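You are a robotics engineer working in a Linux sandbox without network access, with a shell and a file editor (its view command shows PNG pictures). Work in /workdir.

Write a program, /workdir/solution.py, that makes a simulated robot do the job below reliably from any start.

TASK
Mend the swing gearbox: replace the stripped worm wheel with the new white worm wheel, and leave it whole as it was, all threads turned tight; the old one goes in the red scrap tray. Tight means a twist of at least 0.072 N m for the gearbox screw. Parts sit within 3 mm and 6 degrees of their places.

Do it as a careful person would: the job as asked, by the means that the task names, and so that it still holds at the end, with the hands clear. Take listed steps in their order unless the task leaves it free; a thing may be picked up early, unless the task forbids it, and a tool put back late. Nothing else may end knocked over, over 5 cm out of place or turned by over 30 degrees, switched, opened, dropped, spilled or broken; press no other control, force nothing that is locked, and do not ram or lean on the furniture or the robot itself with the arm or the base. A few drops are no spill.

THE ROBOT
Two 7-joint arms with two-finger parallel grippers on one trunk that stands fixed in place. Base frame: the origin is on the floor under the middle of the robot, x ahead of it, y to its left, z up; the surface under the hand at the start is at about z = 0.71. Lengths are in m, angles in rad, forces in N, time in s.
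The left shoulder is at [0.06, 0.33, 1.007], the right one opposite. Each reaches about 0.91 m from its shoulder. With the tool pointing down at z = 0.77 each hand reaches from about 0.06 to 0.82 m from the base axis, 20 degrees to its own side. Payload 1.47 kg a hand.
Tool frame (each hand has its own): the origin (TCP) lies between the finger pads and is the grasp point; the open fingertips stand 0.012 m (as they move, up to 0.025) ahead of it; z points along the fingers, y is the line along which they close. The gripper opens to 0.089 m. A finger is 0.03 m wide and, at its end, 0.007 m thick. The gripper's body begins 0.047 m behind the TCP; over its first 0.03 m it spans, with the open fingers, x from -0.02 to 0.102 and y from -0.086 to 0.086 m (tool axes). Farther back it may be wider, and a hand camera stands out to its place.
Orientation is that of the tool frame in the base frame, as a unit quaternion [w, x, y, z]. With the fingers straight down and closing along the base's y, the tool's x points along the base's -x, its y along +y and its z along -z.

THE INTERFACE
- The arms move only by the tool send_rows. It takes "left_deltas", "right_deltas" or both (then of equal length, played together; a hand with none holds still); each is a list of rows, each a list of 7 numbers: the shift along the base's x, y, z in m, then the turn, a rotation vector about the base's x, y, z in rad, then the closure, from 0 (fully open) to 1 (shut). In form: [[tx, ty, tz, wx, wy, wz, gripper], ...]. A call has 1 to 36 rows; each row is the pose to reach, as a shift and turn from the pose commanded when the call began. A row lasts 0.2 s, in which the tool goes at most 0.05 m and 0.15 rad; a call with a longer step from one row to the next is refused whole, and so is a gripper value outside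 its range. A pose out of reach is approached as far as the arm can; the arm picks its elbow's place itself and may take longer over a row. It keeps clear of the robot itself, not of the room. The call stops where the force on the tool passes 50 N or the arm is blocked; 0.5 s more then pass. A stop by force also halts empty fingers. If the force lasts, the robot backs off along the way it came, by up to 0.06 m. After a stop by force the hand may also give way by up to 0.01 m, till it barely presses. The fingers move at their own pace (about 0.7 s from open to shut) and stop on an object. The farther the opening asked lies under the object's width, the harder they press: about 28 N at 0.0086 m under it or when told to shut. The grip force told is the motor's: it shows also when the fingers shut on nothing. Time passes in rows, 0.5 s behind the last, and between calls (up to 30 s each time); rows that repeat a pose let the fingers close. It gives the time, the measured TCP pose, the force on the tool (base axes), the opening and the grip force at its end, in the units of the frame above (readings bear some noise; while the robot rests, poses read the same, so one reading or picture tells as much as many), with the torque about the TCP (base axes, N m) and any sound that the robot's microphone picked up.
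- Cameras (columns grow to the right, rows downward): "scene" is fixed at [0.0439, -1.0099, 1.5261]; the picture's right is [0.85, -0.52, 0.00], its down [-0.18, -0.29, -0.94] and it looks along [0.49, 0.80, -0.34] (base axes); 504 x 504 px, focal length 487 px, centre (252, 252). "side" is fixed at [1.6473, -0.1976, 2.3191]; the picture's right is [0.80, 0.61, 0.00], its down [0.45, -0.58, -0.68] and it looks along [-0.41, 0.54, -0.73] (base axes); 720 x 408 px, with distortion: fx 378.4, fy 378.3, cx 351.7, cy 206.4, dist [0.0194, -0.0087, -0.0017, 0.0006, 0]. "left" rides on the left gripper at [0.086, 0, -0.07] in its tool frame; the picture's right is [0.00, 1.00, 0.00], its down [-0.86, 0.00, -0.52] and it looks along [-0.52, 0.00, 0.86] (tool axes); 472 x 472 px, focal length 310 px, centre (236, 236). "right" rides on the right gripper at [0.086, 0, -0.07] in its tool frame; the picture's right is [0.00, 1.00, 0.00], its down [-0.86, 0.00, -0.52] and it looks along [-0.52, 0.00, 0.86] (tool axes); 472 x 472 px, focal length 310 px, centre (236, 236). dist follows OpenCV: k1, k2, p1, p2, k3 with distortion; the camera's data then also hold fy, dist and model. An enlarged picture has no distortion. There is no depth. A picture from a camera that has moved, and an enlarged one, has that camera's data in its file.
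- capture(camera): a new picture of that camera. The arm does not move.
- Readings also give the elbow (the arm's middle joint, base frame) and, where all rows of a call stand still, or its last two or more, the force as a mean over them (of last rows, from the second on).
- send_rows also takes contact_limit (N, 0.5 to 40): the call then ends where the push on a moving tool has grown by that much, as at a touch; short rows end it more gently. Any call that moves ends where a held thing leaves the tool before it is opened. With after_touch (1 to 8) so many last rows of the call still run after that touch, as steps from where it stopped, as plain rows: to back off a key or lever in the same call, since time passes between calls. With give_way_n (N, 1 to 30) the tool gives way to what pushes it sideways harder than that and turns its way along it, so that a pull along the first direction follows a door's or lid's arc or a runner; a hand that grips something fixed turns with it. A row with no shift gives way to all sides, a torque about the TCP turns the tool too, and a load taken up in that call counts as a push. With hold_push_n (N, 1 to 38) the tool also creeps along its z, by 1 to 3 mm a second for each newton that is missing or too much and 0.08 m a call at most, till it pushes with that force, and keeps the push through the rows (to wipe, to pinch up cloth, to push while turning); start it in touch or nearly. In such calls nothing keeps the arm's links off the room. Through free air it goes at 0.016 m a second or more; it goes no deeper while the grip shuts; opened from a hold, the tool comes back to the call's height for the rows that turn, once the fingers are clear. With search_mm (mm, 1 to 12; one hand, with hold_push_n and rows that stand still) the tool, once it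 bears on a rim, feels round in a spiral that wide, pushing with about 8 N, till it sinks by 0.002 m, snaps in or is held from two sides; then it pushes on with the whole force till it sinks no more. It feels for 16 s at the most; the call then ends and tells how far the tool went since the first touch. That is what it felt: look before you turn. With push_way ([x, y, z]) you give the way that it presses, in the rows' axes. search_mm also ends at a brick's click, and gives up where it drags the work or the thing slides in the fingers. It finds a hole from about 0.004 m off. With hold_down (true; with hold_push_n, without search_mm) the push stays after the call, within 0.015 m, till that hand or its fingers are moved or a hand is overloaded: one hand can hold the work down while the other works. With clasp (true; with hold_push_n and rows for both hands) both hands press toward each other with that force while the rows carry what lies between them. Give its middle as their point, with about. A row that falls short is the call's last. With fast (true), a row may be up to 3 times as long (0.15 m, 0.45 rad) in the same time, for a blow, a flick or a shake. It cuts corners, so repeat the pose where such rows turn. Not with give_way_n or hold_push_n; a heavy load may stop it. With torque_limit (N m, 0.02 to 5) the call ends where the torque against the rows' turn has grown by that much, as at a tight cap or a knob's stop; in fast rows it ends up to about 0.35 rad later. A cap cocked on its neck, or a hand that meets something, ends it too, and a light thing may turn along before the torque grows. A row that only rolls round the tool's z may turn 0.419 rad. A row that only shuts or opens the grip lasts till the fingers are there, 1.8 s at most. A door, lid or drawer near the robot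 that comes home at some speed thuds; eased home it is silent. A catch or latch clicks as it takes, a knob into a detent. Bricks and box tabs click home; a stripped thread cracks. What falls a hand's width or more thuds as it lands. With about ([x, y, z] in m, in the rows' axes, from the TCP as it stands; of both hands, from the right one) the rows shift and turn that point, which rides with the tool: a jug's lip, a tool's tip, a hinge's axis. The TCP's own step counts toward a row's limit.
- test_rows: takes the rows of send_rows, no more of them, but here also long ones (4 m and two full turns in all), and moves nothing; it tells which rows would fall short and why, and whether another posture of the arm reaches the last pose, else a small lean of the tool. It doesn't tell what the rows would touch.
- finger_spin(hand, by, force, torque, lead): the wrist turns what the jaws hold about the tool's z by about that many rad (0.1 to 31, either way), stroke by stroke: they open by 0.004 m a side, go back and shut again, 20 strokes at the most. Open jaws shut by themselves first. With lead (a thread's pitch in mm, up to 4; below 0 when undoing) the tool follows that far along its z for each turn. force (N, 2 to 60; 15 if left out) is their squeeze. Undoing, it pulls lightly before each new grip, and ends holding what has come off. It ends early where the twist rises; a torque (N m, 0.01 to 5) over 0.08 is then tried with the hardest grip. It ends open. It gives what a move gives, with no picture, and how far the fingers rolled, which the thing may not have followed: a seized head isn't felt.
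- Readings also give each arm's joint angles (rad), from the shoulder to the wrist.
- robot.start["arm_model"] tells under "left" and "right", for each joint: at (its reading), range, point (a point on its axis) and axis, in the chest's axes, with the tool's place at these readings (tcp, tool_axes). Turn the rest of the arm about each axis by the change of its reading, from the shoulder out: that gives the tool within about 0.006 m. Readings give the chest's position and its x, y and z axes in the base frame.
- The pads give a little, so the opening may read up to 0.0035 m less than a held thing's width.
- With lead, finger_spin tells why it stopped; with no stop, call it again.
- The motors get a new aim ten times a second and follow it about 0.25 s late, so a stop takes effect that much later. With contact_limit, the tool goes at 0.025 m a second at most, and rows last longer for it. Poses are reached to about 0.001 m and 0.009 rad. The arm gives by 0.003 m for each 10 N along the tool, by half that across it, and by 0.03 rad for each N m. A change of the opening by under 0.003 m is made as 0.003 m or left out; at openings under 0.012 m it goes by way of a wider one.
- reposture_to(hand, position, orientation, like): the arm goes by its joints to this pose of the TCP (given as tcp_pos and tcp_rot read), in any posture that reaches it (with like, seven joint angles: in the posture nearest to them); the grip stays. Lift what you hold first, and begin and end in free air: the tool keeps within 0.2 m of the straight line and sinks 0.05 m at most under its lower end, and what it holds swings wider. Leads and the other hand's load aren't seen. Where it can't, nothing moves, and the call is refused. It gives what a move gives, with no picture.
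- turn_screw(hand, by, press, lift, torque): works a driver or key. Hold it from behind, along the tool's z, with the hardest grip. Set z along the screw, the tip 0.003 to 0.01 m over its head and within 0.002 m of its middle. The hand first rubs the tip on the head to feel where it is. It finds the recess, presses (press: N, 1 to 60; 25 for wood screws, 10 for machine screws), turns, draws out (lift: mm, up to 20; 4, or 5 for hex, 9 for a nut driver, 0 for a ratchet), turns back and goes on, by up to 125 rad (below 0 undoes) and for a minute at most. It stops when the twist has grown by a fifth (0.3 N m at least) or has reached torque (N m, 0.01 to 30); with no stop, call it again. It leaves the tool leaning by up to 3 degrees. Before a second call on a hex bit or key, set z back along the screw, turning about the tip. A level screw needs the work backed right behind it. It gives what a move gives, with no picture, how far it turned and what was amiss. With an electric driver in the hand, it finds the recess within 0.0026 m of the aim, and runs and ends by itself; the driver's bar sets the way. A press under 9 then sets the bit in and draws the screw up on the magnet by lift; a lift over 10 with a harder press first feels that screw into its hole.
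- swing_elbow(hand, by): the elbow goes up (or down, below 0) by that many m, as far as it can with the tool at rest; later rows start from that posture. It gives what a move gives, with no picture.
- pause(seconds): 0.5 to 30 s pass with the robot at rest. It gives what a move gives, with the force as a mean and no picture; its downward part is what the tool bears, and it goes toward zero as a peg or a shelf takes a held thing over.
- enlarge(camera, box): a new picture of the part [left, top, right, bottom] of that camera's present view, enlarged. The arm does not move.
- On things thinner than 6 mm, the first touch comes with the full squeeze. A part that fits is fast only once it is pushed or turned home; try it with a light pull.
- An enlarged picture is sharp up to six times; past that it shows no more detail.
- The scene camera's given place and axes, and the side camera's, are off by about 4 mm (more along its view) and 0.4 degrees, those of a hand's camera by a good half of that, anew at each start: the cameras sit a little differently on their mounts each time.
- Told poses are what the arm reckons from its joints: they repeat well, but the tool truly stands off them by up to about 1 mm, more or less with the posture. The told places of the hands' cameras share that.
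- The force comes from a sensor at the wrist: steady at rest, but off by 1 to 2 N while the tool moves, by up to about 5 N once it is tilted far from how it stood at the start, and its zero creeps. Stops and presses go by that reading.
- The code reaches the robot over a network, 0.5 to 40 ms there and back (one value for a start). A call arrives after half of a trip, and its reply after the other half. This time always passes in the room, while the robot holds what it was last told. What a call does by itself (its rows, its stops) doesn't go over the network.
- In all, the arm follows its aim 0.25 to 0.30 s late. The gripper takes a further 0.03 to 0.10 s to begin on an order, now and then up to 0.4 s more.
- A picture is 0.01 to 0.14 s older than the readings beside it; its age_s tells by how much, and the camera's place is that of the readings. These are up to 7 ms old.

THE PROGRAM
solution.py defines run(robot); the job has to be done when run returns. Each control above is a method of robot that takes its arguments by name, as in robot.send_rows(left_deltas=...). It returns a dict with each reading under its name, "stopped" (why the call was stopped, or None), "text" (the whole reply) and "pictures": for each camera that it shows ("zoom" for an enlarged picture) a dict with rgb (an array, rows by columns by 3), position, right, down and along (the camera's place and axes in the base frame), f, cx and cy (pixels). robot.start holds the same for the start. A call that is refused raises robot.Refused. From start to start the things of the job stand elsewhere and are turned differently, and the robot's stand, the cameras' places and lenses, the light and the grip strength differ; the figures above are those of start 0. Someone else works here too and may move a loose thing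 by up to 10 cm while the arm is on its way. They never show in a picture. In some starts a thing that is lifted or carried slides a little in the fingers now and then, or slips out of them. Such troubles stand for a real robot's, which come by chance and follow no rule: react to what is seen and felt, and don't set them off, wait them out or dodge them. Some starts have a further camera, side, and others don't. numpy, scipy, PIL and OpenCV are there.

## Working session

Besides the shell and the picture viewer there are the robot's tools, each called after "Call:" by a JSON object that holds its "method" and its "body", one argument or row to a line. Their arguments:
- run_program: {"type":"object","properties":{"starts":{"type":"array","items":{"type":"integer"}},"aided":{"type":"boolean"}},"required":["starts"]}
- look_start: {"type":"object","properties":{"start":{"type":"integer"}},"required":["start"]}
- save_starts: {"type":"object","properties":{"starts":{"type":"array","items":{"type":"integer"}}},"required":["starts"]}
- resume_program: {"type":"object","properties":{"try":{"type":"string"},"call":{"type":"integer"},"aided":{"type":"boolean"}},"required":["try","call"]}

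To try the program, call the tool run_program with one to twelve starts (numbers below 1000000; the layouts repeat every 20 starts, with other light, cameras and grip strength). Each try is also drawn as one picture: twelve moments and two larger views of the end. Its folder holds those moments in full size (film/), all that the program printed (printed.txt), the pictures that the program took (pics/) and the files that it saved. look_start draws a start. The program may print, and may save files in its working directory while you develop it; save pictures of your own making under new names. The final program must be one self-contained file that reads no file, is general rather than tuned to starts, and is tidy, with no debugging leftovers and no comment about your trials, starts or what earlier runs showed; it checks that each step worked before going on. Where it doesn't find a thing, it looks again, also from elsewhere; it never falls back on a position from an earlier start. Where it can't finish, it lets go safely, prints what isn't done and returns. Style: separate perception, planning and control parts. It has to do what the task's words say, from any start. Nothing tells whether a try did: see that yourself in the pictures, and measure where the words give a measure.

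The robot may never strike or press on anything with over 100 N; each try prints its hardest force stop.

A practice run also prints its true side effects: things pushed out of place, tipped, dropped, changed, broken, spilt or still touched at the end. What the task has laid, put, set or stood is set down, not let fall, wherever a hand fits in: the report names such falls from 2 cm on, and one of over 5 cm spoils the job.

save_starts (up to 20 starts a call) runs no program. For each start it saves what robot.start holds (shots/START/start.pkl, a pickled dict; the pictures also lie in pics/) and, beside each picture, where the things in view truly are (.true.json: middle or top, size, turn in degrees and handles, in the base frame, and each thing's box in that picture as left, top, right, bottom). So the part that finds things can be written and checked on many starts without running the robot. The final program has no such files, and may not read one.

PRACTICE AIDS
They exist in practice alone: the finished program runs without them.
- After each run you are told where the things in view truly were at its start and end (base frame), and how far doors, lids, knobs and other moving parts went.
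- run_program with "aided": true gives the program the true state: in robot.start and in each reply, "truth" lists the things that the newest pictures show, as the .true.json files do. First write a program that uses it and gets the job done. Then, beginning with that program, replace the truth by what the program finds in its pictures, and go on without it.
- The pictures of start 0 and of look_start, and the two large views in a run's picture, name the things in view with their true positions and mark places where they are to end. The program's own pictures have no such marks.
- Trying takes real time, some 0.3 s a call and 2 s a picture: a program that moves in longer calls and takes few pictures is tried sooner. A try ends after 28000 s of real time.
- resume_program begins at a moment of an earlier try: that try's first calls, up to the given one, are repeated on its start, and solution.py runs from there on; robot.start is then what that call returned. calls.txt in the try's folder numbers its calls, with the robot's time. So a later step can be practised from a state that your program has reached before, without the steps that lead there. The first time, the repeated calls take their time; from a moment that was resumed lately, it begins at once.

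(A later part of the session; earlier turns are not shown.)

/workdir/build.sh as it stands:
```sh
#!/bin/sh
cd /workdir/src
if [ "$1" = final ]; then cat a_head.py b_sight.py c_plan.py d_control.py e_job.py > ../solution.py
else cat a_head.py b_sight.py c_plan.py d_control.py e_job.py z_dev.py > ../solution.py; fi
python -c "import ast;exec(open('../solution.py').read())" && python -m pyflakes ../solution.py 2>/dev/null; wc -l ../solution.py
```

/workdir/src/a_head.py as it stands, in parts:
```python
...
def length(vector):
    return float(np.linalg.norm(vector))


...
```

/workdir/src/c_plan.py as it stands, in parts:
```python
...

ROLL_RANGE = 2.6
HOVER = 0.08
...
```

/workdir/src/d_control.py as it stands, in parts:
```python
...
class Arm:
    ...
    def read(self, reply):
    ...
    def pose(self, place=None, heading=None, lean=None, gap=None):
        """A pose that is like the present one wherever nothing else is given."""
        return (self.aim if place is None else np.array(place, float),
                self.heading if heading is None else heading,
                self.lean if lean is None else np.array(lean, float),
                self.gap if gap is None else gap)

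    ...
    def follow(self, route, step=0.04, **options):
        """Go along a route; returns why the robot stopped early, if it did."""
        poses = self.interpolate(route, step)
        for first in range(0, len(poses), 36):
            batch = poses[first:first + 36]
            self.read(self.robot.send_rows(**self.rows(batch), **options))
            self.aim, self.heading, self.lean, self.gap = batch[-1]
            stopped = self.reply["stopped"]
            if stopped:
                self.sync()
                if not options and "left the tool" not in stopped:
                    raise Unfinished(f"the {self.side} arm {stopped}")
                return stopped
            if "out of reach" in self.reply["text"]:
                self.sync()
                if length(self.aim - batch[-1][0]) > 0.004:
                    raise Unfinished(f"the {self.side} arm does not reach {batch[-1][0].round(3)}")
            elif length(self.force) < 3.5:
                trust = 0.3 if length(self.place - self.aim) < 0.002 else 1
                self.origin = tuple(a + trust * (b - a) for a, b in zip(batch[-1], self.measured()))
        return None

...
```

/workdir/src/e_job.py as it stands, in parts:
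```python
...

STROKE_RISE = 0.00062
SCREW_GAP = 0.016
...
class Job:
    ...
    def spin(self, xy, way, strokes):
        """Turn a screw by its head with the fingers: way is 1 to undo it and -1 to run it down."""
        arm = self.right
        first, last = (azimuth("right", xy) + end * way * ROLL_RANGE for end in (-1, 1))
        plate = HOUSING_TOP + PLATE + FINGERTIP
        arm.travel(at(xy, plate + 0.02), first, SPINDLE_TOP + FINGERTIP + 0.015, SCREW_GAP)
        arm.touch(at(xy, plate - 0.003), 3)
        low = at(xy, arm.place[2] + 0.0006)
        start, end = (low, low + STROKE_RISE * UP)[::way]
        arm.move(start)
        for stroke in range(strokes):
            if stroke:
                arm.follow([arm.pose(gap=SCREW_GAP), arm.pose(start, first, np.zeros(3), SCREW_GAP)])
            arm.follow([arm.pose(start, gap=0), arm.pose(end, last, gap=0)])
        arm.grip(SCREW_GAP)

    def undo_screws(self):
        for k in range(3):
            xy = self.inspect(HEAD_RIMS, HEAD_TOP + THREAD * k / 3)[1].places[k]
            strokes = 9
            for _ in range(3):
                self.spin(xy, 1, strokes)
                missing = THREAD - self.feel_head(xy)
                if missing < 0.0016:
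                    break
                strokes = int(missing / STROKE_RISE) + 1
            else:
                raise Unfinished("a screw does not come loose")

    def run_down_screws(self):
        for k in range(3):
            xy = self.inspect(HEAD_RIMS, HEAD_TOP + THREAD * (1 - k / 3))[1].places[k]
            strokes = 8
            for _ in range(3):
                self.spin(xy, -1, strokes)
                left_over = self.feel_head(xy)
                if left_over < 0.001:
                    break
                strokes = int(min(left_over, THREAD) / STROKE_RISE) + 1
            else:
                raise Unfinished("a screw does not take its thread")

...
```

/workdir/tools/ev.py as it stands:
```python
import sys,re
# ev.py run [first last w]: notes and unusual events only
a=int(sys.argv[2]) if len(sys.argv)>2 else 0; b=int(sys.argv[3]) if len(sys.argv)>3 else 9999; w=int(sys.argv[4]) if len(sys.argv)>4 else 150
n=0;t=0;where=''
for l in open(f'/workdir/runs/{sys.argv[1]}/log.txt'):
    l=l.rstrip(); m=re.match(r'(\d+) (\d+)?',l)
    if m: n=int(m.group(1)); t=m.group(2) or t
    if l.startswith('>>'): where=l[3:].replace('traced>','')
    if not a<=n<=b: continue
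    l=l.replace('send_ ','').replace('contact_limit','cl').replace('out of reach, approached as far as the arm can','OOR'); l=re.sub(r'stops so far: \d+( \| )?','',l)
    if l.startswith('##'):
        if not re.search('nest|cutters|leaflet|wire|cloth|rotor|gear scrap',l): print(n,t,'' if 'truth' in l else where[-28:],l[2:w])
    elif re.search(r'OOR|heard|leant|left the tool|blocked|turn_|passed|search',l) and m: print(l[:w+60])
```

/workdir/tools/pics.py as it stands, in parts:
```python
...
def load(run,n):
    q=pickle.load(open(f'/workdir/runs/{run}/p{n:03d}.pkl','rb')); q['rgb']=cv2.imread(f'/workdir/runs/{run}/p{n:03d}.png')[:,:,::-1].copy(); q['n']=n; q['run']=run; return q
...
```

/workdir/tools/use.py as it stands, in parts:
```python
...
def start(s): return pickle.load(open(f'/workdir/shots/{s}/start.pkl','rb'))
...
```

```bash
cd /workdir && for s in 100 106 107; do echo == $s; grep -E '^[0-9]+ [0-9]+ send_ r' runs/020_start$s/log.txt | awk '{printf "%s(%.2f,%.2f,%.2f|%s %s %s) ", $1,$5,$6,$7,$17,$18,$19}' | cut -c1-1700; echo; done; echo; grep -E '^[0-9]+ [0-9]+ send_ r' runs/019_start0/log.txt | awk '{printf "%s(%s) ", $1,$17}' | cut -c1-1200; python - <<'EOF'
import pickle
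for s in range(20):
    d=pickle.load(open(f'/workdir/shots/{s}/start.pkl','rb')); print(s,d['right_joint angles'],d['left_joint angles'][:3])
EOF
```

```text
== 100
4(0.48,-0.17,1.03|-0.2 1.3 -2.43) 7(0.48,-0.17,1.03|-0.2 1.3 -2.43) 9(0.33,-0.15,1.03|-0.4 1.4 -2.16) 11(0.51,-0.20,0.92|0.1 1.0 -1.56) 13(0.51,-0.20,0.91|0.1 1.0 -1.57) 15(0.47,-0.11,0.91|0.1 1.0 1.42) 17(0.50,-0.20,0.92|0.0 0.9 -1.33) 20(0.50,-0.15,0.92|0.1 1.0 1.23) 21(0.50,-0.15,0.87|0.3 0.9 1.12) 22(0.50,-0.15,0.84|0.4 0.8 1.06) 23(0.50,-0.15,0.84|0.4 0.8 1.06) 28(0.50,-0.15,0.84|0.4 0.8 1.06) 29(0.50,-0.15,0.85|0.3 0.8 1.08) 34(0.50,-0.15,0.86|0.3 0.8 1.1) 35(0.50,-0.15,0.87|0.3 0.9 1.14) 37(0.39,-0.28,0.77|-0.0 0.4 1.1) 39(0.39,-0.28,0.74|0.6 0.4 0.67) 40(0.39,-0.28,0.74|0.6 0.4 0.67) 41(0.39,-0.28,0.82|0.5 0.7 0.74) 43(0.50,-0.20,0.92|-0.0 1.0 -1.28) 45(0.47,-0.12,0.82|-0.3 0.7 2.85) 46(0.47,-0.12,0.80|-0.4 0.7 2.9) 47(0.47,-0.12,0.80|-0.4 0.7 2.9) 48(0.47,-0.12,0.80|-1.2 1.2 -1.82) 49(0.47,-0.12,0.80|-0.4 0.7 2.9) 50(0.47,-0.12,0.80|-1.2 1.2 -1.82) 51(0.47,-0.12,0.80|-0.4 0.7 2.91) 52(0.47,-0.12,0.80|-1.2 1.2 -1.81) 53(0.47,-0.12,0.80|-0.4 0.7 2.91) 54(0.47,-0.12,0.80|-1.2 1.2 -1.82) 55(0.47,-0.12,0.80|-1.6 1.8 -3.06) 56(0.47,-0.12,0.80|-1.6 1.8 -1.72) 57(0.47,-0.12,0.80|-0.5 0.7 2.96) 58(0.47,-0.12,0.80|-1.2 1.2 -1.8) 59(0.47,-0.12,0.80|-0.5 0.7 2.96) 60(0.47,-0.12,0.80|-1.2 1.3 -1.8) 61(0.47,-0.12,0.80|-1.5 1.7 -3.06) 62(0.47,-0.12,0.80|-1.5 1.7 -1.73) 63(0.47,-0.12,0.80|-0.6 0.8 3.06) 64(0.47,-0.12,0.80|-1.3 1.3 -1.78) 65(0.47,-0.12,0.80|-1.3 1.3 -1.79) 66(0.47,-0.12,0.81|-1.5 1.7 -3.06) 

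== 106
4(0.48,-0.17,1.03|-0.2 1.3 -2.44) 7(0.48,-0.17,1.03|-0.2 1.3 -2.44) 9(0.33,-0.11,1.03|-0.3 1.4 -2.13) 11(0.51,-0.15,0.91|0.2 1.0 -1.61) 13(0.52,-0.15,0.92|0.2 1.0 -1.61) 15(0.47,-0.07,0.91|0.5 1.1 1.14) 17(0.50,-0.16,0.91|0.1 1.0 -1.29) 20(0.50,-0.11,0.92|0.5 1.1 1.09) 21(0.50,-0.11,0.87|0.6 1.0 1.04) 22(0.50,-0.11,0.84|0.6 0.9 0.99) 23(0.50,-0.11,0.84|0.6 0.9 0.99) 28(0.50,-0.11,0.84|0.6 0.9 0.99) 29(0.50,-0.11,0.84|0.6 0.9 0.99) 30(0.50,-0.11,0.85|0.6 0.9 1.01) 35(0.50,-0.11,0.86|0.6 1.0 1.02) 36(0.50,-0.11,0.87|0.6 1.0 1.04) 38(0.37,-0.00,0.77|0.8 0.7 1.22) 40(0.37,0.00,0.74|0.9 0.7 1.18) 41(0.37,0.00,0.74|0.9 0.7 1.18) 42(0.37,0.00,0.82|0.7 0.8 1.32) 44(0.50,-0.16,0.91|0.2 1.0 -1.36) 46(0.47,-0.08,0.82|1.1 1.2 1.86) 47(0.47,-0.08,0.80|1.2 1.2 1.85) 48(0.47,-0.08,0.80|1.2 1.2 1.85) 49(0.47,-0.08,0.80|0.4 0.7 -2.9) 50(0.47,-0.08,0.80|1.2 1.2 1.85) 51(0.47,-0.08,0.80|0.4 0.7 -2.9) 52(0.47,-0.08,0.80|-1.5 1.6 -3.06) 53(0.47,-0.08,0.80|-1.5 1.6 -1.76) 54(0.47,-0.08,0.80|1.6 1.7 3.06) 55(0.47,-0.08,0.80|1.9 2.1 -3.06) 56(0.47,-0.08,0.80|1.6 1.8 1.76) 57(0.48,-0.08,0.80|-0.2 0.7 -2.48) 58(0.47,-0.08,0.80|-1.7 1.9 -3.06) 59(0.47,-0.08,0.80|-1.6 1.8 -1.76) 60(0.47,-0.08,0.80|1.5 1.7 3.06) 61(0.47,-0.08,0.80|1.5 1.7 3.06) 62(0.47,-0.07,0.80|1.5 1.6 1.77) 63(0.48,-0.08,0.80|0.7 0.8 -3.06) 64(0.47,-0.08,0.80|-1.5 1.6 -3.06) 

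== 107
4(0.48,-0.17,1.03|-0.5 1.4 -2.22) 7(0.48,-0.17,1.03|-0.5 1.4 -2.22) 9(0.42,-0.05,1.03|-0.4 1.3 -2.2) 11(0.52,-0.09,0.91|0.5 1.1 -1.84) 13(0.52,-0.09,0.91|0.5 1.1 -1.84) 15(0.47,-0.01,0.92|1.0 1.4 0.84) 17(0.50,-0.10,0.92|0.6 1.1 -1.53) 20(0.50,-0.05,0.92|1.0 1.4 0.83) 21(0.50,-0.05,0.87|1.1 1.4 0.8) 22(0.50,-0.05,0.84|1.1 1.3 0.79) 23(0.50,-0.05,0.84|1.1 1.3 0.79) 28(0.50,-0.05,0.84|1.1 1.3 0.79) 29(0.50,-0.05,0.84|1.1 1.3 0.79) 30(0.50,-0.05,0.85|1.1 1.3 0.8) 35(0.50,-0.05,0.86|1.1 1.3 0.8) 36(0.50,-0.05,0.87|1.1 1.4 0.81) 38(0.36,0.01,0.77|1.3 1.2 0.94) 40(0.36,0.01,0.74|1.3 1.1 0.93) 41(0.36,0.01,0.74|1.3 1.1 0.93) 42(0.36,0.01,0.82|1.2 1.2 0.98) 44(0.50,-0.10,0.91|0.5 1.1 -1.5) 46(0.47,-0.02,0.82|1.3 1.4 1.85) 47(0.47,-0.02,0.80|1.3 1.4 1.84) 48(0.47,-0.02,0.80|1.3 1.4 1.84) 49(0.47,-0.02,0.80|0.7 0.8 -3.07) 50(0.47,-0.02,0.80|1.3 1.3 1.85) 51(0.47,-0.02,0.80|0.6 0.8 -3.04) 52(0.47,-0.02,0.80|1.3 1.3 1.84) 53(0.47,-0.02,0.80|0.6 0.8 -3.03) 54(0.47,-0.02,0.80|1.3 1.3 1.84) 55(0.47,-0.02,0.80|0.6 0.8 -3.05) 56(0.47,-0.02,0.80|1.3 1.3 1.85) 57(0.47,-0.02,0.80|0.6 0.8 -3.03) 58(0.47,-0.02,0.80|1.3 1.3 1.85) 59(0.47,-0.02,0.80|0.6 0.8 -3.04) 60(0.47,-0.02,0.80|1.3 1.3 1.85) 61(0.47,-0.02,0.80|0.6 0.8 -3.04) 62(0.47,-0.02,0.80|1.3 1.3 1.84) 63(0.47,-0.02,0.80|0.7 0.8 -3.05) 64(0.47,-0.02,0.80|1.3 1.3 1.85) 65(0.47,-0.02,0.80|0.6 0.8 -3.04) 66(0.47,-0.02,0.80|0.6 0.8 -3.04) 67(0.47,-0.02,0.82|0.6 0.9 -3.02) 68(0.47,-0.02,0.82|0.6 0.9 -3.02) 69(0.47,-0.02,0.81|0.6 0.8 -3.04) 70(0.47,-0.02,0.82|0.6 0.9 -3.02) 71(0.50,-0.10,0.91|0.7 1.2 -1.62) 73(0.47,-0.08,0.82|1.3 1.5 1.79) 74(0.47,-0.08,0.80|1.4 1.4 1.78) 75(0.47,-0.08,0.80|1.4 1.4 1.78) 76(0.47,-0.08,0.80|0.7 0.8 -3.06) 77(


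2(-2.489) 5(-2.487) 7(-2.21) 9(-1.538) 11(-1.539) 13(1.463) 15(-1.339) 18(1.279) 19(1.223) 20(1.178) 21(1.18) 27(1.18) 28(1.18) 29(1.182) 30(1.194) 33(1.211) 34(1.227) 36(1.15) 38(0.897) 39(0.897) 40(1.353) 42(-0.813) 44(2.929) 45(2.976) 46(2.976) 47(-1.791) 48(2.986) 49(-1.798) 50(2.997) 51(-1.792) 52(2.995) 53(-1.794) 54(3.002) 55(-1.785) 56(3.009) 57(-1.785) 58(3.021) 59(-1.789) 60(3.028) 61(-1.782) 62(3.033) 63(-1.784) 64(-1.784) 65(-1.792) 66(-1.794) 67(-1.785) 68(-1.796) 69(-0.651) 71(2.899) 72(2.96) 73(2.96) 74(-1.773) 75(2.983) 76(-1.772) 77(2.981) 78(-1.775) 79(2.981) 80(-1.773) 81(2.986) 82(-1.766) 83(2.981) 84(-1.765) 85(2.993) 86(-1.772) 87(2.986) 88(-1.763) 89(2.99) 90(-1.768) 91(-1.765) 92(-1.775) 93(-1.775) 94(-1.77) 95(-1.777) 96(-0.67) 98(2.988) 99(3.018) 100(3.021) 101(-1.829) 102(3.03) 103(-1.829) 104(3.032) 105(-1.824) 106(3.039) 107(-1.82) 108(3.047) 109(-1.82) 110(3.051) 111(-1.822) 112(3.051) 113(-1.82) 114(3.061) 115(-1.819) 116(3.063) 117(-1.813) 118(-1.813) 119(-1.822) 120(-1.822) 121(-1.819) 122(-1.824) 123(-0.637) 125(-0.487) 126(-0.466) 127(-0.466) 129(-0.476) 130(-0.524) 132(-0.251) 134(-0.209) 135(-0.209) 136(-0.319) 138(-0.628) 140(-0.492) 141(-0.476
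0 [1.183, -0.517, -0.97, 2.117, -0.429, 1.356, -2.765] [0.508, -0.01, 0.073]
1 [1.18, -0.215, -0.665, 2.133, -0.143, 1.185, -2.562] [0.642, -0.44, -0.295]
2 [1.463, -0.45, -0.85, 2.005, -0.337, 1.45, -2.435] [0.674, -0.325, -0.264]
3 [1.431, -0.321, -1.213, 2.066, -0.321, 1.21, -2.787] [0.693, -0.241, -0.033]
4 [1.421, -0.363, -1.122, 2.157, -0.354, 1.173, -2.672] [0.501, -0.059, 0.044]
5 [1.461, -0.461, -0.857, 2.042, -0.347, 1.422, -2.429] [0.567, -0.419, -0.321]
6 [1.386, -0.576, -0.778, 2.054, -0.401, 1.524, -2.433] [0.738, -0.262, -0.082]
7 [1.021, -0.197, -0.513, 2.086, -0.101, 1.229, -2.592] [0.66, -0.386, -0.288]
8 [-1.054, 0.649, 1.475, 1.712, -0.658, 1.4, -2.615] [0.625, -0.148, -0.304]
9 [1.726, -0.543, -1.204, 2.14, -0.531, 1.26, -2.386] [1.199, -0.356, -0.679]
10 [1.08, -0.382, -0.398, 2.082, -0.147, 1.417, -2.41] [0.688, -0.264, -0.243]
11 [1.429, -0.361, -1.223, 2.065, -0.36, 1.227, -2.787] [0.48, -0.075, 0.051]
12 [-1.735, -0.452, 1.489, 1.953, 0.475, 1.262, 2.733] [0.679, -0.297, -0.262]
13 [1.049, -0.424, -0.382, 2.087, -0.155, 1.452, -2.424] [0.642, -0.408, -0.271]
14 [1.377, -0.555, -1.169, 2.154, -0.539, 1.272, -2.702] [0.508, 0.037, 0.099]
15 [1.454, -0.318, -0.874, 2.037, -0.251, 1.321, -2.471] [0.674, -0.33, -0.271]
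16 [1.442, -0.41, -0.867, 2.093, -0.321, 1.337, -2.447] [1.398, -0.461, -1.026]
17 [1.431, -0.461, -0.878, 2.166, -0.358, 1.297, -2.435] [0.689, -0.264, -0.241]
18 [1.421, -0.497, -0.876, 2.197, -0.389, 1.299, -2.426] [1.492, -0.567, -1.105]
19 [1.426, -0.475, -0.852, 2.112, -0.358, 1.37, -2.433] [2.11, -0.548, -1.674]
```

```bash
cd /workdir && grep -n "def spin" -A42 src/job0.py | head -90; grep -h feel_head runs/020_start10[14]/log.txt | grep '##'; python tools/ev.py 020_start101 40 200 | grep -v find_; python tools/ev.py 020_start104 40 200 | grep -v find_
```

```text
141:    def spin(self, xy, way):
142-        arm = self.right
143-        self.robot.note('spin', xy, way)
144-        first, last = (arm.azimuth(xy) + s * way * ROLL_RANGE for s in (-1, 1))
145-        z = PLATE_TOP + FINGERTIP
146-        arm.travel(at(xy, HEAD_TOP + HOVER), first, TABLE + 0.16, gap=0.016)
147-        zoom(self.robot, arm, at(xy, HEAD_TOP), 0.015, 'screw')
148-        arm.move(at(xy, z + 0.012)); arm.settle()
149-        arm.move(at(xy, z - 0.003), contact_limit=3)
150-        self.robot.note('  touch', round(arm.pos[2] - z, 4))
151-        z = arm.pos[2] + 0.0005
152-        arm.move(at(xy, z)); arm.settle()
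153-        for stroke in range(14):
154-            rise = 0.0006
155-            low, high = at(xy, z), at(xy, z + rise)
156-            a, b = (low, high) if way > 0 else (high, low)
157-            arm.follow([arm.waypoint(a, gap=0), arm.waypoint(b, last, gap=0)])
158-            if way > 0 and stroke >= 7:
159-                arm.move(at(xy, z + 0.0028), dwell=2)
160-                free = arm.force[2] > -1.2
161-                arm.move(high)
162-                if free: break
163-            if way < 0 and stroke >= 7: break
164-            arm.follow([arm.waypoint(gap=0.016), arm.waypoint(a, first, gap=0.016)])
165-        arm.grip(0.016)
166-        arm.move(at(xy, TABLE + 0.16))
167-
168-    def fetch_driver(self):
169-        L, R = self.left, self.right
170-        self.robot.note('fetch driver')
171-        H = HANDOVER
172-        L.travel([0.38, 0.15, 1.03], np.pi / 2, 1.0, gap=0.06)
173-        L.move(H + [0, 0.13, 0], lean=[-np.pi / 2, 0, 0])
174-        for _ in range(2):
175-            g = at(self.driver - 0.08 * unit(self.driver_yaw), TABLE + 0.0365)
176-            R.travel(g + [0, 0, 0.13], R.nearest_heading(g, self.driver_yaw), SAFE, gap=0.052)
177-            self.robot.label = 'driver'
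178-            t = truth(self.robot.capture(camera='right'), 'blue screwdriver')[0]
179-            self.driver, self.driver_yaw = np.array(t['centre'][:2]), np.radians(t['yaw'])
180-        g = at(self.driver - 0.08 * unit(self.driver_yaw), TABLE + 0.0365)
181-        self.cradle = g, R.nearest_heading(g, self.driver_yaw)
182-        R.move(g + [0, 0, 0.04], self.cradle[1]); R.move(g, contact_limit=4); R.grip(0)
183-        R.move(g + [0, 0, 0.04], step=0.01)
## feel_head 0.0042999999999999705
## feel_head 0.0040999999999999925
## feel_head 0.0040000000000000036
## feel_head 0.0043999999999999595
## feel_head 0.0046999999999999265
## feel_head 0.0034999999999999476
43 55 r 0.6653 -0.0068 0.861 F 0.0 -0.1 0.2 Tz 0.0 o 0.0216 J 0.9 1.4 1.11 n=1 heard: pop
50 67   truth cream pull knob [0.665, -0.004, 0.854] -89.0 1
50 67 take_off>check_hold[knob]  check_hold 0.0013708391590554975
52 70   truth cream pull knob [0.53, 0.121, 0.748] -90.0 1
52 70 set_down>check_hold[knob]  check_hold 0.0010948972554537023
56 74   truth cream pull knob [0.53, 0.122, 0.723] -90.0 0
83 149 undo_screws>feel_head>rise  feel_head 0.0042999999999999705
85 152   truth screws [0.634, -0.035, 0.773] 0 [0.634, 0.025, 0.778] 0 [0.696, -0.035, 0.773] 0
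104 213 r 0.6337 -0.0344 0.8031 F 0.1 0.3 0.4 Tz 0.0 o 0.0156 J -1.6 1.6 -3.06 n=26 right hand OOR: row 3 (row 3: joint 7 at its end (1 is at the shoulder); short by 0.0 m and 0.175 rad)
110 220 undo_screws>feel_head>rise  feel_head 0.0040999999999999925
112 222   truth screws [0.633, -0.035, 0.777] 0 [0.633, 0.025, 0.778] 0 [0.695, -0.035, 0.773] 0
121 247 r 0.6936 -0.0346 0.8023 F 0.0 0.2 0.5 Tz 0.0 o 0.0156 J -1.5 1.6 -3.06 n=26 right hand OOR: row 3 (row 3: joint 7 at its end (1 is at the shoulder); short by 0.0 m and 0.349 rad)
125 257 r 0.6939 -0.0343 0.803 F 0.0 0.8 0.5 Tz 0.0 o 0.0156 J -1.6 1.6 -3.06 n=26 right hand OOR: row 3 (row 3: joint 7 at its end (1 is at the shoulder); short by 0.0 m and 0.349 rad)
137 286 undo_screws>feel_head>rise  feel_head 0.0040000000000000036
139 288   truth screws [0.633, -0.035, 0.777] 0 [0.633, 0.025, 0.778] 0 [0.695, -0.035, 0.777] 0
143 293   truth brass clutch collar [0.664, -0.005, 0.795] -91.0 0
143 293 _off>grasp>check_hold[cover]  check_hold None
144 294 take_off>touch[cover]  FAILED Traceback (most recent call last):
145 294   truth black gearbox cover [0.664, -0.005, 0.794] -90.0 1
146 294 traced  mount [ 0.0017  0.0028  0.0033 -0.003   0.0009  0.0003]
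43 61   truth cream pull knob [0.338, 0.006, 0.723] -96.0 0
62 118 r 0.4356 -0.0681 0.8024 F -0.4 0.4 0.0 Tz 0.0 o 0.016 J -1.6 1.8 -3.06 n=26 right hand OOR: row 4 (row 4: joint 7 at its end (1 is at the shoulder); short by 0.0 m and 0.262 rad)
70 133 undo_screws>feel_head>rise  feel_head 0.0043999999999999595
72 136   truth brass clutch collar [0.463, -0.101, 0.795] -97.0 0
72 136   truth screws [0.428, -0.127, 0.773] 0 [0.435, -0.068, 0.778] 0 [0.49, -0.135, 0.773] 0
97 206 undo_screws>feel_head>rise  feel_head 0.0046999999999999265
99 209   truth screws [0.428, -0.127, 0.778] 0 [0.435, -0.068, 0.778] 0 [0.49, -0.135, 0.773] 0
104 220 r 0.4889 -0.1325 0.8036 F -0.1 0.2 0.3 Tz 0.01 o 0.0156 J 0.0 0.7 -3.06 n=26 right hand OOR: row 2 (row 2: joint 3, 7 at its end (1 is at the shoulder); short by 0.002 m and 0.349 rad)
113 249 r 0.4886 -0.1316 0.8032 F 0.0 0.6 0.5 Tz 0.01 o 0.0156 J 0.0 0.6 -3.06 n=26 right hand OOR: row 2 (row 2: joint 3, 7 at its end (1 is at the shoulder); short by 0.002 m and 0.349 rad)
118 264 r 0.4883 -0.1328 0.803 F -0.1 0.4 0.4 Tz 0.01 o 0.016 J 0.0 0.7 -3.06 n=26 right hand OOR: row 2 (row 2: joint 3, 7 at its end (1 is at the shoulder); short by 0.001 m and 0.349 rad)
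127 284 undo_screws>feel_head>rise  feel_head 0.0034999999999999476
129 286   truth black gearbox cover [0.461, -0.102, 0.788] -97.0 0
129 286   truth screws [0.427, -0.127, 0.778] 0 [0.435, -0.068, 0.778] 0 [0.489, -0.135, 0.777] 0
133 291 _off>grasp>check_hold[cover]  check_hold 0.0013708391590555077
134 292 take_off>touch[cover]  FAILED Traceback (most recent call last):
135 292   truth brass clutch collar [0.46, -0.102, 0.795] -98.0 0
135 292   truth black gearbox cover [0.46, -0.101, 0.793] -97.0 1
136 292 traced  mount [-0.0013  0.0015  0.0006 -0.0012 -0.0011 -0.0005]
```

```bash
cd /workdir && python - <<'EOF'
def sub(f,a,b):
    s=open(f).read(); assert a in s,(f,a); open(f,'w').write(s.replace(a,b))
sub('src/d_control.py','''            elif length(self.force) < 3.5:
                trust = 0.3 if length(self.place - self.aim) < 0.002 else 1
''','''            else:
                trust = 0 if length(self.force) > 3.5 else 0.3 if length(self.place - self.aim) < 0.002 else 1
''')
sub('src/c_plan.py','ROLL_RANGE = 2.6','ROLL_RANGE = 2.45\nHALF_STROKE = 2.25')
sub('src/e_job.py','STROKE_RISE = 0.00062','STROKE_RISE = 0.0007 * HALF_STROKE / np.pi')
sub('src/e_job.py','end * way * ROLL_RANGE','end * way * HALF_STROKE')
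sub('src/e_job.py','''        for stroke in range(strokes):
            if stroke:
                arm.follow([arm.pose(gap=SCREW_GAP), arm.pose(start, first, np.zeros(3), SCREW_GAP)])
            arm.follow([arm.pose(start, gap=0), arm.pose(end, last, gap=0)])
''','''        for _ in range(strokes):
            arm.follow([arm.pose(gap=SCREW_GAP), arm.pose(start, first, gap=SCREW_GAP),
                        arm.pose(start, first, gap=0), arm.pose(end, last, gap=0)])
''')
sub('src/e_job.py','strokes = 9','strokes = 11')
sub('src/e_job.py','strokes = 8','strokes = 10')
sub('src/e_job.py','if missing < 0.0016:','if missing < 0.0011:')
EOF
./build.sh
```

```text
1233 ../solution.py
```

Call:
{"method": "run_program", "body": {
  "starts": [100,101,102,103,104,105,106,108,109,110,111,112],
  "aided": true
}}

```text
start 100: the program ran to its end; ended at 750 s after 340 calls; force stops 0; side effects: gear driver is still touched; picture: runs/021_start100/film.png
truly, at the start (base frame, m): pedestal fan motor middle [0.497, -0.101, 0.766], turned -88.0 degrees; white worm wheel middle [0.536, -0.286, 0.736], turned 135.0 degrees; black gearbox cover middle [0.498, -0.151, 0.788], turned -88.0 degrees; gearbox screw middle [0.466, -0.122, 0.773], turned -88.0 degrees; gearbox screw middle [0.468, -0.182, 0.773], turned -88.0 degrees; gearbox screw middle [0.53, -0.18, 0.773], turned -88.0 degrees; cream pull knob middle [0.498, -0.151, 0.823], turned -88.0 degrees; gear scrap top [0.509, 0.087, 0.714], turned -80.0 degrees; red scrap tray middle [0.509, 0.087, 0.722], turned -80.0 degrees; blue screwdriver middle [0.467, -0.34, 0.733], turned -90.0 degrees; gear board middle [0.515, -0.34, 0.721], turned -90.0 degrees; gearbox leaflet middle [0.706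, -0.098, 0.844], turned -90.0 degrees; copper wire middle [0.63, 0.333, 0.718]
truly, at the end (base frame, m): pedestal fan motor middle [0.494, -0.102, 0.766], turned -90.0 degrees; white worm wheel middle [0.494, -0.152, 0.772], turned 79.0 degrees; black gearbox cover middle [0.494, -0.152, 0.788], turned -91.0 degrees; cream pull knob middle [0.358, -0.059, 0.723], turned -88.0 degrees; gear scrap top [0.509, 0.087, 0.714], turned -80.0 degrees; blue screwdriver middle [0.495, -0.311, 0.881], turned 111.0 degrees; gear board middle [0.515, -0.34, 0.721], turned -90.0 degrees; red scrap tray middle [0.509, 0.087, 0.722], turned -80.0 degrees; gearbox leaflet middle [0.706, -0.098, 0.844], turned -90.0 degrees
truly, parts that move: red side cutters handle turns from 0 (shut) to 38 (open) degrees: -0 at the start, -0 to -0 on the way, -0 at the end
at call 338 traced>tighten_screws>measure_tip[stripped wheel]
Not finished: the screwdriver's tip is not to be seen.

start 101: the program ran to its end; ended at 325 s after 130 calls; force stops 0; side effects: gear cover is still touched; picture: runs/021_start101/film.png
truly, at the start (base frame, m): pedestal fan motor middle [0.665, 0.045, 0.766], turned -90.0 degrees; white worm wheel middle [0.717, -0.14, 0.736], turned 73.0 degrees; black gearbox cover middle [0.665, -0.005, 0.788], turned -90.0 degrees; gearbox screw middle [0.634, 0.025, 0.773], turned -90.0 degrees; gearbox screw middle [0.634, -0.035, 0.773], turned -90.0 degrees; gearbox screw middle [0.696, -0.035, 0.773], turned -90.0 degrees; cream pull knob middle [0.665, -0.005, 0.823], turned -90.0 degrees; gear scrap top [0.676, 0.24, 0.714], turned -76.0 degrees; red scrap tray middle [0.676, 0.24, 0.722], turned -76.0 degrees; blue screwdriver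 middle [0.612, -0.187, 0.733], turned -88.0 degrees; gear board middle [0.66, -0.186, 0.721], turned -88.0 degrees
truly, at the end (base frame, m): pedestal fan motor middle [0.664, 0.045, 0.766], turned -91.0 degrees; white worm wheel middle [0.717, -0.14, 0.736], turned 73.0 degrees; brass clutch collar middle [0.664, -0.005, 0.795], turned -91.0 degrees; black gearbox cover middle [0.663, -0.005, 0.794], turned -92.0 degrees; gearbox screw middle [0.633, 0.025, 0.778], turned -166.0 degrees; cream pull knob middle [0.53, 0.118, 0.723], turned -90.0 degrees; gear scrap top [0.676, 0.24, 0.714], turned -76.0 degrees; gearbox leaflet middle [0.856, 0.052, 0.844], turned -90.0 degrees; blue screwdriver middle [0.612, -0.187, 0.733], turned -88.0 degrees; gear board middle [0.66, -0.186, 0.721], turned -88.0 degrees; red scrap tray middle [0.676, 0.24, 0.722], turned -76.0 degrees; red side cutters middle [1.081, 0.058, 0.719], turned 45.0 degrees
at call 128 traced>take_off>touch[cover]
Not finished: the cover does not come off.

start 102: the program ran to its end; ended at 826 s after 368 calls; force stops 0; side effects: gear driver is still touched; picture: runs/021_start102/film.png
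truly, at the start (base frame, m): pedestal fan motor middle [0.529, 0.009, 0.766], turned -91.0 degrees; white worm wheel middle [0.673, -0.203, 0.736], turned -73.0 degrees; black gearbox cover middle [0.528, -0.041, 0.788], turned -91.0 degrees; gearbox screw middle [0.498, -0.011, 0.773], turned -91.0 degrees; gearbox screw middle [0.497, -0.071, 0.773], turned -91.0 degrees; gearbox screw middle [0.559, -0.072, 0.773], turned -91.0 degrees; cream pull knob middle [0.528, -0.041, 0.823], turned -91.0 degrees; gear scrap top [0.621, 0.181, 0.714], turned -91.0 degrees; blue screwdriver middle [0.567, -0.24, 0.733], turned -90.0 degrees; gear board middle [0.615, -0.24, 0.721], turned -90.0 degrees; red scrap tray middle [0.621, 0.181, 0.722], turned -91.0 degrees
truly, at the end (base frame, m): pedestal fan motor middle [0.526, 0.009, 0.766], turned -93.0 degrees; white worm wheel middle [0.524, -0.041, 0.772], turned -138.0 degrees; black gearbox cover middle [0.524, -0.041, 0.788], turned -93.0 degrees; cream pull knob middle [0.481, -0.205, 0.723], turned -91.0 degrees; gear scrap top [0.621, 0.181, 0.714], turned -91.0 degrees; blue screwdriver middle [0.591, -0.211, 0.881], turned 121.0 degrees; gear board middle [0.615, -0.24, 0.721], turned -90.0 degrees; gearbox leaflet middle [0.806, 0.002, 0.844], turned -90.0 degrees; red scrap tray middle [0.621, 0.181, 0.722], turned -91.0 degrees
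truly, parts that move: red side cutters handle turns from 0 (shut) to 38 (open) degrees: -0 at the start, -0 to -0 on the way, -0 at the end
at call 366 traced>tighten_screws>measure_tip[stripped wheel]
Not finished: the screwdriver's tip is not to be seen.

start 103: the program ran to its end; ended at 311 s after 115 calls; force stops 0; side effects: gear cover is still touched; picture: runs/021_start103/film.png
truly, at the start (base frame, m): pedestal fan motor middle [0.458, -0.098, 0.766], turned -83.0 degrees; white worm wheel middle [0.616, -0.312, 0.736], turned 158.0 degrees; black gearbox cover middle [0.464, -0.148, 0.788], turned -83.0 degrees; gearbox screw middle [0.43, -0.122, 0.773], turned -83.0 degrees; gearbox screw middle [0.437, -0.181, 0.773], turned -83.0 degrees; gearbox screw middle [0.499, -0.174, 0.773], turned -83.0 degrees; cream pull knob middle [0.464, -0.148, 0.823], turned -83.0 degrees; gear scrap top [0.612, 0.05, 0.714], turned -91.0 degrees; blue screwdriver middle [0.564, -0.341, 0.733], turned -90.0 degrees; gear board middle [0.612, -0.342, 0.721], turned -90.0 degrees; red scrap tray middle [0.612, 0.05, 0.722], turned -91.0 degrees
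truly, at the end (base frame, m): pedestal fan motor middle [0.457, -0.099, 0.766], turned -84.0 degrees; white worm wheel middle [0.616, -0.312, 0.736], turned 158.0 degrees; brass clutch collar middle [0.462, -0.149, 0.795], turned -84.0 degrees; black gearbox cover middle [0.462, -0.148, 0.794], turned -84.0 degrees; gearbox screw middle [0.428, -0.122, 0.779], turned -133.0 degrees; cream pull knob middle [0.343, -0.206, 0.723], turned -83.0 degrees; gear scrap top [0.612, 0.05, 0.714], turned -91.0 degrees; blue screwdriver middle [0.564, -0.341, 0.733], turned -90.0 degrees; gear board middle [0.612, -0.342, 0.721], turned -90.0 degrees; red scrap tray middle [0.612, 0.05, 0.722], turned -91.0 degrees; gearbox leaflet middle [0.806, -0.098, 0.844], turned -90.0 degrees; wire spool middle [0.45, 0.794, 0.785], turned -90.0 degrees
at call 113 traced>take_off>touch[cover]
Not finished: the cover does not come off.

start 104: the program ran to its end; ended at 708 s after 327 calls; force stops 1, the hardest at 50 N; side effects: gear driver is still touched; picture: runs/021_start104/film.png
truly, at the start (base frame, m): pedestal fan motor middle [0.469, -0.052, 0.766], turned -97.0 degrees; white worm wheel middle [0.53, -0.282, 0.736], turned -29.0 degrees; black gearbox cover middle [0.464, -0.101, 0.788], turned -97.0 degrees; gearbox screw middle [0.436, -0.068, 0.773], turned -97.0 degrees; gearbox screw middle [0.429, -0.128, 0.773], turned -97.0 degrees; gearbox screw middle [0.491, -0.135, 0.773], turned -97.0 degrees; cream pull knob middle [0.464, -0.101, 0.823], turned -97.0 degrees; gear scrap top [0.523, 0.143, 0.714], turned -90.0 degrees; blue screwdriver middle [0.467, -0.29, 0.733], turned -90.0 degrees; gear board middle [0.515, -0.29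, 0.721], turned -90.0 degrees; red scrap tray middle [0.523, 0.143, 0.722], turned -90.0 degrees; gearbox leaflet middle [0.706, -0.048, 0.844], turned -90.0 degrees; copper wire middle [0.63, 0.383, 0.718]
truly, at the end (base frame, m): pedestal fan motor middle [0.466, -0.054, 0.766], turned -98.0 degrees; white worm wheel middle [0.46, -0.104, 0.772], turned -92.0 degrees; black gearbox cover middle [0.46, -0.104, 0.788], turned -99.0 degrees; cream pull knob middle [0.339, 0.006, 0.723], turned -97.0 degrees; gear scrap top [0.523, 0.143, 0.714], turned -90.0 degrees; blue screwdriver middle [0.493, -0.261, 0.88], turned 109.0 degrees; gear board middle [0.515, -0.29, 0.721], turned -90.0 degrees; red scrap tray middle [0.523, 0.143, 0.722], turned -90.0 degrees; gearbox leaflet middle [0.706, -0.048, 0.844], turned -90.0 degrees
at call 325 traced>tighten_screws>measure_tip[stripped wheel]
Not finished: the screwdriver's tip is not to be seen.

start 105: the program ran to its end; ended at 313 s after 116 calls; force stops 0; side effects: gear cover is still touched; picture: runs/021_start105/film.png
truly, at the start (base frame, m): pedestal fan motor middle [0.538, 0.051, 0.766], turned -95.0 degrees; white worm wheel middle [0.61, -0.142, 0.736], turned -1.0 degrees; black gearbox cover middle [0.534, 0.001, 0.788], turned -95.0 degrees; gearbox screw middle [0.506, 0.033, 0.773], turned -95.0 degrees; gearbox screw middle [0.5, -0.026, 0.773], turned -95.0 degrees; gearbox screw middle [0.562, -0.032, 0.773], turned -95.0 degrees; cream pull knob middle [0.534, 0.001, 0.823], turned -95.0 degrees; gear scrap top [0.624, 0.239, 0.714], turned -79.0 degrees; red scrap tray middle [0.624, 0.239, 0.722], turned -79.0 degrees; blue screwdriver middle [0.561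, -0.203, 0.733], turned -92.0 degrees; gear board middle [0.609, -0.205, 0.721], turned -92.0 degrees
truly, at the end (base frame, m): pedestal fan motor middle [0.537, 0.051, 0.766], turned -96.0 degrees; white worm wheel middle [0.61, -0.142, 0.736], turned -1.0 degrees; brass clutch collar middle [0.532, 0.001, 0.795], turned -96.0 degrees; black gearbox cover middle [0.532, 0.001, 0.794], turned -95.0 degrees; gearbox screw middle [0.504, 0.034, 0.779], turned -139.0 degrees; cream pull knob middle [0.403, 0.078, 0.723], turned -95.0 degrees; gear scrap top [0.624, 0.239, 0.714], turned -79.0 degrees; blue screwdriver middle [0.561, -0.203, 0.733], turned -92.0 degrees; gear board middle [0.609, -0.205, 0.721], turned -92.0 degrees; gearbox leaflet middle [0.806, 0.052, 0.844], turned -90.0 degrees; red scrap tray middle [0.624, 0.239, 0.722], turned -79.0 degrees
at call 114 traced>take_off>touch[cover]
Not finished: the cover does not come off.

start 106: the program ran to its end; ended at 706 s after 307 calls; force stops 1, the hardest at 50 N; side effects: gear screw3 is still touched; picture: runs/021_start106/film.png
truly, at the start (base frame, m): pedestal fan motor middle [0.503, -0.058, 0.766], turned -91.0 degrees; white worm wheel middle [0.524, -0.291, 0.736], turned 8.0 degrees; black gearbox cover middle [0.502, -0.108, 0.788], turned -91.0 degrees; gearbox screw middle [0.472, -0.077, 0.773], turned -91.0 degrees; gearbox screw middle [0.47, -0.137, 0.773], turned -91.0 degrees; gearbox screw middle [0.532, -0.138, 0.773], turned -91.0 degrees; cream pull knob middle [0.502, -0.108, 0.823], turned -91.0 degrees; gear scrap top [0.525, 0.121, 0.714], turned -87.0 degrees; red scrap tray middle [0.525, 0.121, 0.722], turned -87.0 degrees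; gearbox leaflet middle [0.706, -0.048, 0.844], turned -90.0 degrees; blue screwdriver middle [0.467, -0.29, 0.733], turned -90.0 degrees; gear board middle [0.515, -0.29, 0.721], turned -90.0 degrees; copper wire middle [0.63, 0.383, 0.718]
truly, at the end (base frame, m): pedestal fan motor middle [0.499, -0.06, 0.766], turned -93.0 degrees; white worm wheel middle [0.497, -0.11, 0.772], turned -50.0 degrees; brass clutch collar middle [0.497, -0.11, 0.795], turned -93.0 degrees; black gearbox cover middle [0.497, -0.11, 0.788], turned -93.0 degrees; gearbox screw middle [0.467, -0.079, 0.773], turned -164.0 degrees; gearbox screw middle [0.464, -0.139, 0.773], turned 174.0 degrees; gearbox screw middle [0.526, -0.142, 0.774], turned 128.0 degrees; cream pull knob middle [0.369, 0.002, 0.723], turned -91.0 degrees; gear scrap top [0.525, 0.121, 0.714], turned -87.0 degrees; blue screwdriver middle [0.467, -0.29, 0.733], turned -90.0 degrees; gear board middle [0.515, -0.29, 0.721], turned -90.0 degrees; gearbox leaflet middle [0.706, -0.048, 0.844], turned -90.0 degrees; red scrap tray middle [0.525, 0.121, 0.722], turned -87.0 degrees; motor nest middle [0.45, -0.19, 0.44], turned -90.0 degrees; red side cutters middle [0.931, -0.042, 0.719], turned 45.0 degrees; red side cutters handle middle [0.939, -0.069, 0.719], turned to -0.0 degrees (shut 0.0, open 38.0)
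truly, parts that move: red side cutters handle turns from 0 (shut) to 38 (open) degrees: -0 at the start, -0 to -0 on the way, -0 at the end
at call 305 traced>run_down_screws>spin[stripped wheel]
Not finished: the right arm stopped in row 18 (right hand): the force on the tool passed its limit at 50 N (the readings are from after the stop); the commanded pose is now the measured one.

start 108: the program ran to its end; ended at 348 s after 148 calls; force stops 0; side effects: gear wheel worn is still touched; picture: runs/021_start108/film.png
truly, at the start (base frame, m): pedestal fan motor middle [0.462, -0.046, 0.766], turned -42.0 degrees; white worm wheel middle [0.529, -0.261, 0.736], turned 18.0 degrees; black gearbox cover middle [0.499, -0.08, 0.788], turned -42.0 degrees; gearbox screw middle [0.456, -0.083, 0.773], turned -42.0 degrees; gearbox screw middle [0.501, -0.123, 0.773], turned -42.0 degrees; gearbox screw middle [0.542, -0.077, 0.773], turned -42.0 degrees; cream pull knob middle [0.499, -0.08, 0.823], turned -42.0 degrees; gear scrap top [0.515, 0.133, 0.714], turned -90.0 degrees; red scrap tray middle [0.515, 0.133, 0.722], turned -90.0 degrees; blue screwdriver middle [0.464, -0.298, 0.733], turned -89.0 degrees; gearbox leaflet middle [0.706, -0.048, 0.844], turned -90.0 degrees; gear board middle [0.512, -0.296, 0.721], turned -89.0 degrees; copper wire middle [0.63, 0.383, 0.718]
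truly, at the end (base frame, m): pedestal fan motor middle [0.462, -0.047, 0.766], turned -42.0 degrees; white worm wheel middle [0.529, -0.261, 0.736], turned 18.0 degrees; black gearbox cover middle [0.347, -0.172, 0.725], turned -43.0 degrees; gearbox screw middle [0.389, -0.17, 0.718], turned -100.0 degrees; cream pull knob middle [0.38, -0.277, 0.723], turned -42.0 degrees; stripped worm wheel middle [0.388, 0.125, 0.834], turned -42.0 degrees; gear scrap top [0.515, 0.133, 0.714], turned -90.0 degrees; red scrap tray middle [0.515, 0.133, 0.722], turned -90.0 degrees; gearbox leaflet middle [0.706, -0.048, 0.844], turned -90.0 degrees; blue screwdriver middle [0.464, -0.298, 0.733], turned -89.0 degrees; wire spool middle [0.35, 0.844, 0.785], turned -90.0 degrees
truly, parts that move: red side cutters handle turns from 0 (shut) to 38 (open) degrees: -0 at the start, -0 to -0 on the way, -0 at the end
at call 146 traced>set_down>travel[stripped wheel]
Not finished: the right arm does not reach [0.385 0.125 0.781].

start 109: the program ran to its end; ended at 735 s after 328 calls; force stops 0; side effects: gear driver is still touched; picture: runs/021_start109/film.png
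truly, at the start (base frame, m): pedestal fan motor middle [0.475, -0.043, 0.766], turned -94.0 degrees; white worm wheel middle [0.569, -0.257, 0.736], turned -99.0 degrees; black gearbox cover middle [0.472, -0.093, 0.788], turned -94.0 degrees; gearbox screw middle [0.443, -0.061, 0.773], turned -94.0 degrees; gearbox screw middle [0.439, -0.121, 0.773], turned -94.0 degrees; gearbox screw middle [0.501, -0.125, 0.773], turned -94.0 degrees; cream pull knob middle [0.472, -0.093, 0.823], turned -94.0 degrees; gear scrap top [0.568, 0.138, 0.714], turned -89.0 degrees; red scrap tray middle [0.568, 0.138, 0.722], turned -89.0 degrees; blue screwdriver middle [0.517, -0.29, 0.733], turned -90.0 degrees; gear board middle [0.565, -0.29, 0.721], turned -90.0 degrees; copper wire middle [0.68, 0.383, 0.718]; gearbox leaflet middle [0.756, -0.048, 0.844], turned -90.0 degrees
truly, at the end (base frame, m): pedestal fan motor middle [0.472, -0.046, 0.766], turned -94.0 degrees; white worm wheel middle [0.467, -0.096, 0.772], turned -165.0 degrees; black gearbox cover middle [0.467, -0.097, 0.788], turned -94.0 degrees; cream pull knob middle [0.343, 0.019, 0.723], turned -93.0 degrees; gear scrap top [0.568, 0.138, 0.714], turned -89.0 degrees; blue screwdriver middle [0.542, -0.261, 0.881], turned 117.0 degrees; gear board middle [0.565, -0.29, 0.721], turned -90.0 degrees; red scrap tray middle [0.568, 0.138, 0.722], turned -89.0 degrees; gearbox leaflet middle [0.756, -0.048, 0.844], turned -90.0 degrees
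at call 326 traced>tighten_screws>measure_tip[stripped wheel]
Not finished: the screwdriver's tip is not to be seen.

start 110: the program ran to its end; ended at 413 s after 201 calls; force stops 0; side effects: gear wheel is still touched; picture: runs/021_start110/film.png
truly, at the start (base frame, m): pedestal fan motor middle [0.474, -0.006, 0.766], turned -92.0 degrees; white worm wheel middle [0.52, -0.265, 0.736], turned 132.0 degrees; black gearbox cover middle [0.472, -0.056, 0.788], turned -92.0 degrees; gearbox screw middle [0.442, -0.025, 0.773], turned -92.0 degrees; gearbox screw middle [0.44, -0.085, 0.773], turned -92.0 degrees; gearbox screw middle [0.502, -0.087, 0.773], turned -92.0 degrees; cream pull knob middle [0.472, -0.056, 0.823], turned -92.0 degrees; gear scrap top [0.518, 0.199, 0.714], turned -90.0 degrees; red scrap tray middle [0.518, 0.199, 0.722], turned -90.0 degrees; blue screwdriver middle [0.467, -0.24, 0.733], turned -90.0 degrees; gear board middle [0.515, -0.24, 0.721], turned -90.0 degrees; gearbox leaflet middle [0.706, 0.002, 0.844], turned -90.0 degrees; copper wire middle [0.63, 0.433, 0.718]
truly, at the end (base frame, m): pedestal fan motor middle [0.472, -0.007, 0.766], turned -93.0 degrees; white worm wheel middle [0.47, -0.057, 0.798], turned 72.0 degrees; brass clutch collar middle [0.383, -0.158, 0.715], turned -92.0 degrees; black gearbox cover middle [0.333, -0.057, 0.725], turned -93.0 degrees; gearbox screw middle [0.362, -0.088, 0.718], turned -75.0 degrees; cream pull knob middle [0.338, 0.056, 0.723], turned -91.0 degrees; gear scrap top [0.518, 0.199, 0.714], turned -90.0 degrees; blue screwdriver middle [0.467, -0.24, 0.733], turned -90.0 degrees; gear board middle [0.515, -0.24, 0.721], turned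 -90.0 degrees; gearbox leaflet middle [0.706, 0.002, 0.844], turned -90.0 degrees; red scrap tray middle [0.518, 0.199, 0.722], turned -90.0 degrees
truly, parts that move: red side cutters handle turns from 0 (shut) to 38 (open) degrees: -0 at the start, -0 to -0 on the way, -0 at the end
at call 199 traced>put_on>touch[white wheel]
Not finished: the white wheel does not go down to its seat.

start 111: the program ran to its end; ended at 461 s after 213 calls; force stops 0; side effects: gear wheel is still touched; picture: runs/021_start111/film.png
truly, at the start (base frame, m): pedestal fan motor middle [0.432, -0.104, 0.766], turned -136.0 degrees; white worm wheel middle [0.582, -0.362, 0.737], turned -90.0 degrees; black gearbox cover middle [0.396, -0.138, 0.788], turned -136.0 degrees; gearbox screw middle [0.396, -0.095, 0.773], turned -136.0 degrees; gearbox screw middle [0.353, -0.137, 0.773], turned -136.0 degrees; gearbox screw middle [0.396, -0.182, 0.773], turned -136.0 degrees; cream pull knob middle [0.396, -0.138, 0.823], turned -136.0 degrees; gear scrap top [0.514, 0.107, 0.714], turned -83.0 degrees; blue screwdriver middle [0.467, -0.34, 0.733], turned -90.0 degrees; gear board middle [0.515, -0.34, 0.721], turned -90.0 degrees; gearbox leaflet middle [0.706, -0.098, 0.844], turned -90.0 degrees; red scrap tray middle [0.514, 0.107, 0.722], turned -83.0 degrees
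truly, at the end (base frame, m): pedestal fan motor middle [0.43, -0.104, 0.766], turned -137.0 degrees; white worm wheel middle [0.418, -0.14, 0.786], turned 92.0 degrees; brass clutch collar middle [0.373, -0.272, 0.715], turned -136.0 degrees; black gearbox cover middle [0.289, -0.011, 0.725], turned -136.0 degrees; gearbox screw middle [0.288, -0.053, 0.718], turned 159.0 degrees; cream pull knob middle [0.387, 0.04, 0.723], turned -127.0 degrees; gear scrap top [0.514, 0.107, 0.714], turned -83.0 degrees; blue screwdriver middle [0.467, -0.34, 0.733], turned -90.0 degrees; gear board middle [0.515, -0.34, 0.721], turned -90.0 degrees; gearbox leaflet middle [0.706, -0.098, 0.844], turned -90.0 degrees; red scrap tray middle [0.514, 0.107, 0.722], turned -83.0 degrees; wire spool middle [0.35, 0.794, 0.785], turned -90.0 degrees; copper wire middle [0.63, 0.333, 0.718]
truly, parts that move: red side cutters handle turns from 0 (shut) to 38 (open) degrees: -0 at the start, -0 to -0 on the way, -0 at the end
at call 211 traced>put_on>stay[white wheel]
Not finished: the white wheel does not go down to its seat.

start 112: the program ran to its end; ended at 747 s after 334 calls; force stops 0; side effects: gear driver is still touched; picture: runs/021_start112/film.png
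truly, at the start (base frame, m): pedestal fan motor middle [0.61, -0.054, 0.766], turned -92.0 degrees; white worm wheel middle [0.667, -0.273, 0.736], turned 34.0 degrees; black gearbox cover middle [0.608, -0.104, 0.788], turned -93.0 degrees; gearbox screw middle [0.578, -0.073, 0.773], turned -92.0 degrees; gearbox screw middle [0.575, -0.133, 0.773], turned -92.0 degrees; cream pull knob middle [0.608, -0.104, 0.823], turned -92.0 degrees; gear scrap top [0.622, 0.143, 0.714], turned -85.0 degrees; red scrap tray middle [0.622, 0.143, 0.722], turned -85.0 degrees; blue screwdriver middle [0.562, -0.295, 0.733], turned -90.0 degrees; gear board middle [0.61, -0.296, 0.721], turned -90.0 degrees
truly, at the end (base frame, m): pedestal fan motor middle [0.61, -0.056, 0.766], turned -92.0 degrees; white worm wheel middle [0.608, -0.106, 0.772], turned -23.0 degrees; black gearbox cover middle [0.608, -0.106, 0.788], turned -93.0 degrees; cream pull knob middle [0.477, 0.011, 0.723], turned -92.0 degrees; stripped worm wheel middle [0.623, 0.141, 0.732], turned -82.0 degrees; gear scrap top [0.622, 0.143, 0.714], turned -85.0 degrees; blue screwdriver middle [0.592, -0.266, 0.88], turned 103.0 degrees; gear board middle [0.61, -0.296, 0.721], turned -91.0 degrees; gearbox leaflet middle [0.806, -0.048, 0.844], turned -90.0 degrees; red scrap tray middle [0.622, 0.143, 0.722], turned -85.0 degrees
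truly, parts that move: red side cutters handle turns from 0 (shut) to 38 (open) degrees: -0 at the start, -0 to -0 on the way, -0 at the end
at call 332 traced>tighten_screws>measure_tip[stripped wheel]
Not finished: the screwdriver's tip is not to be seen.
```

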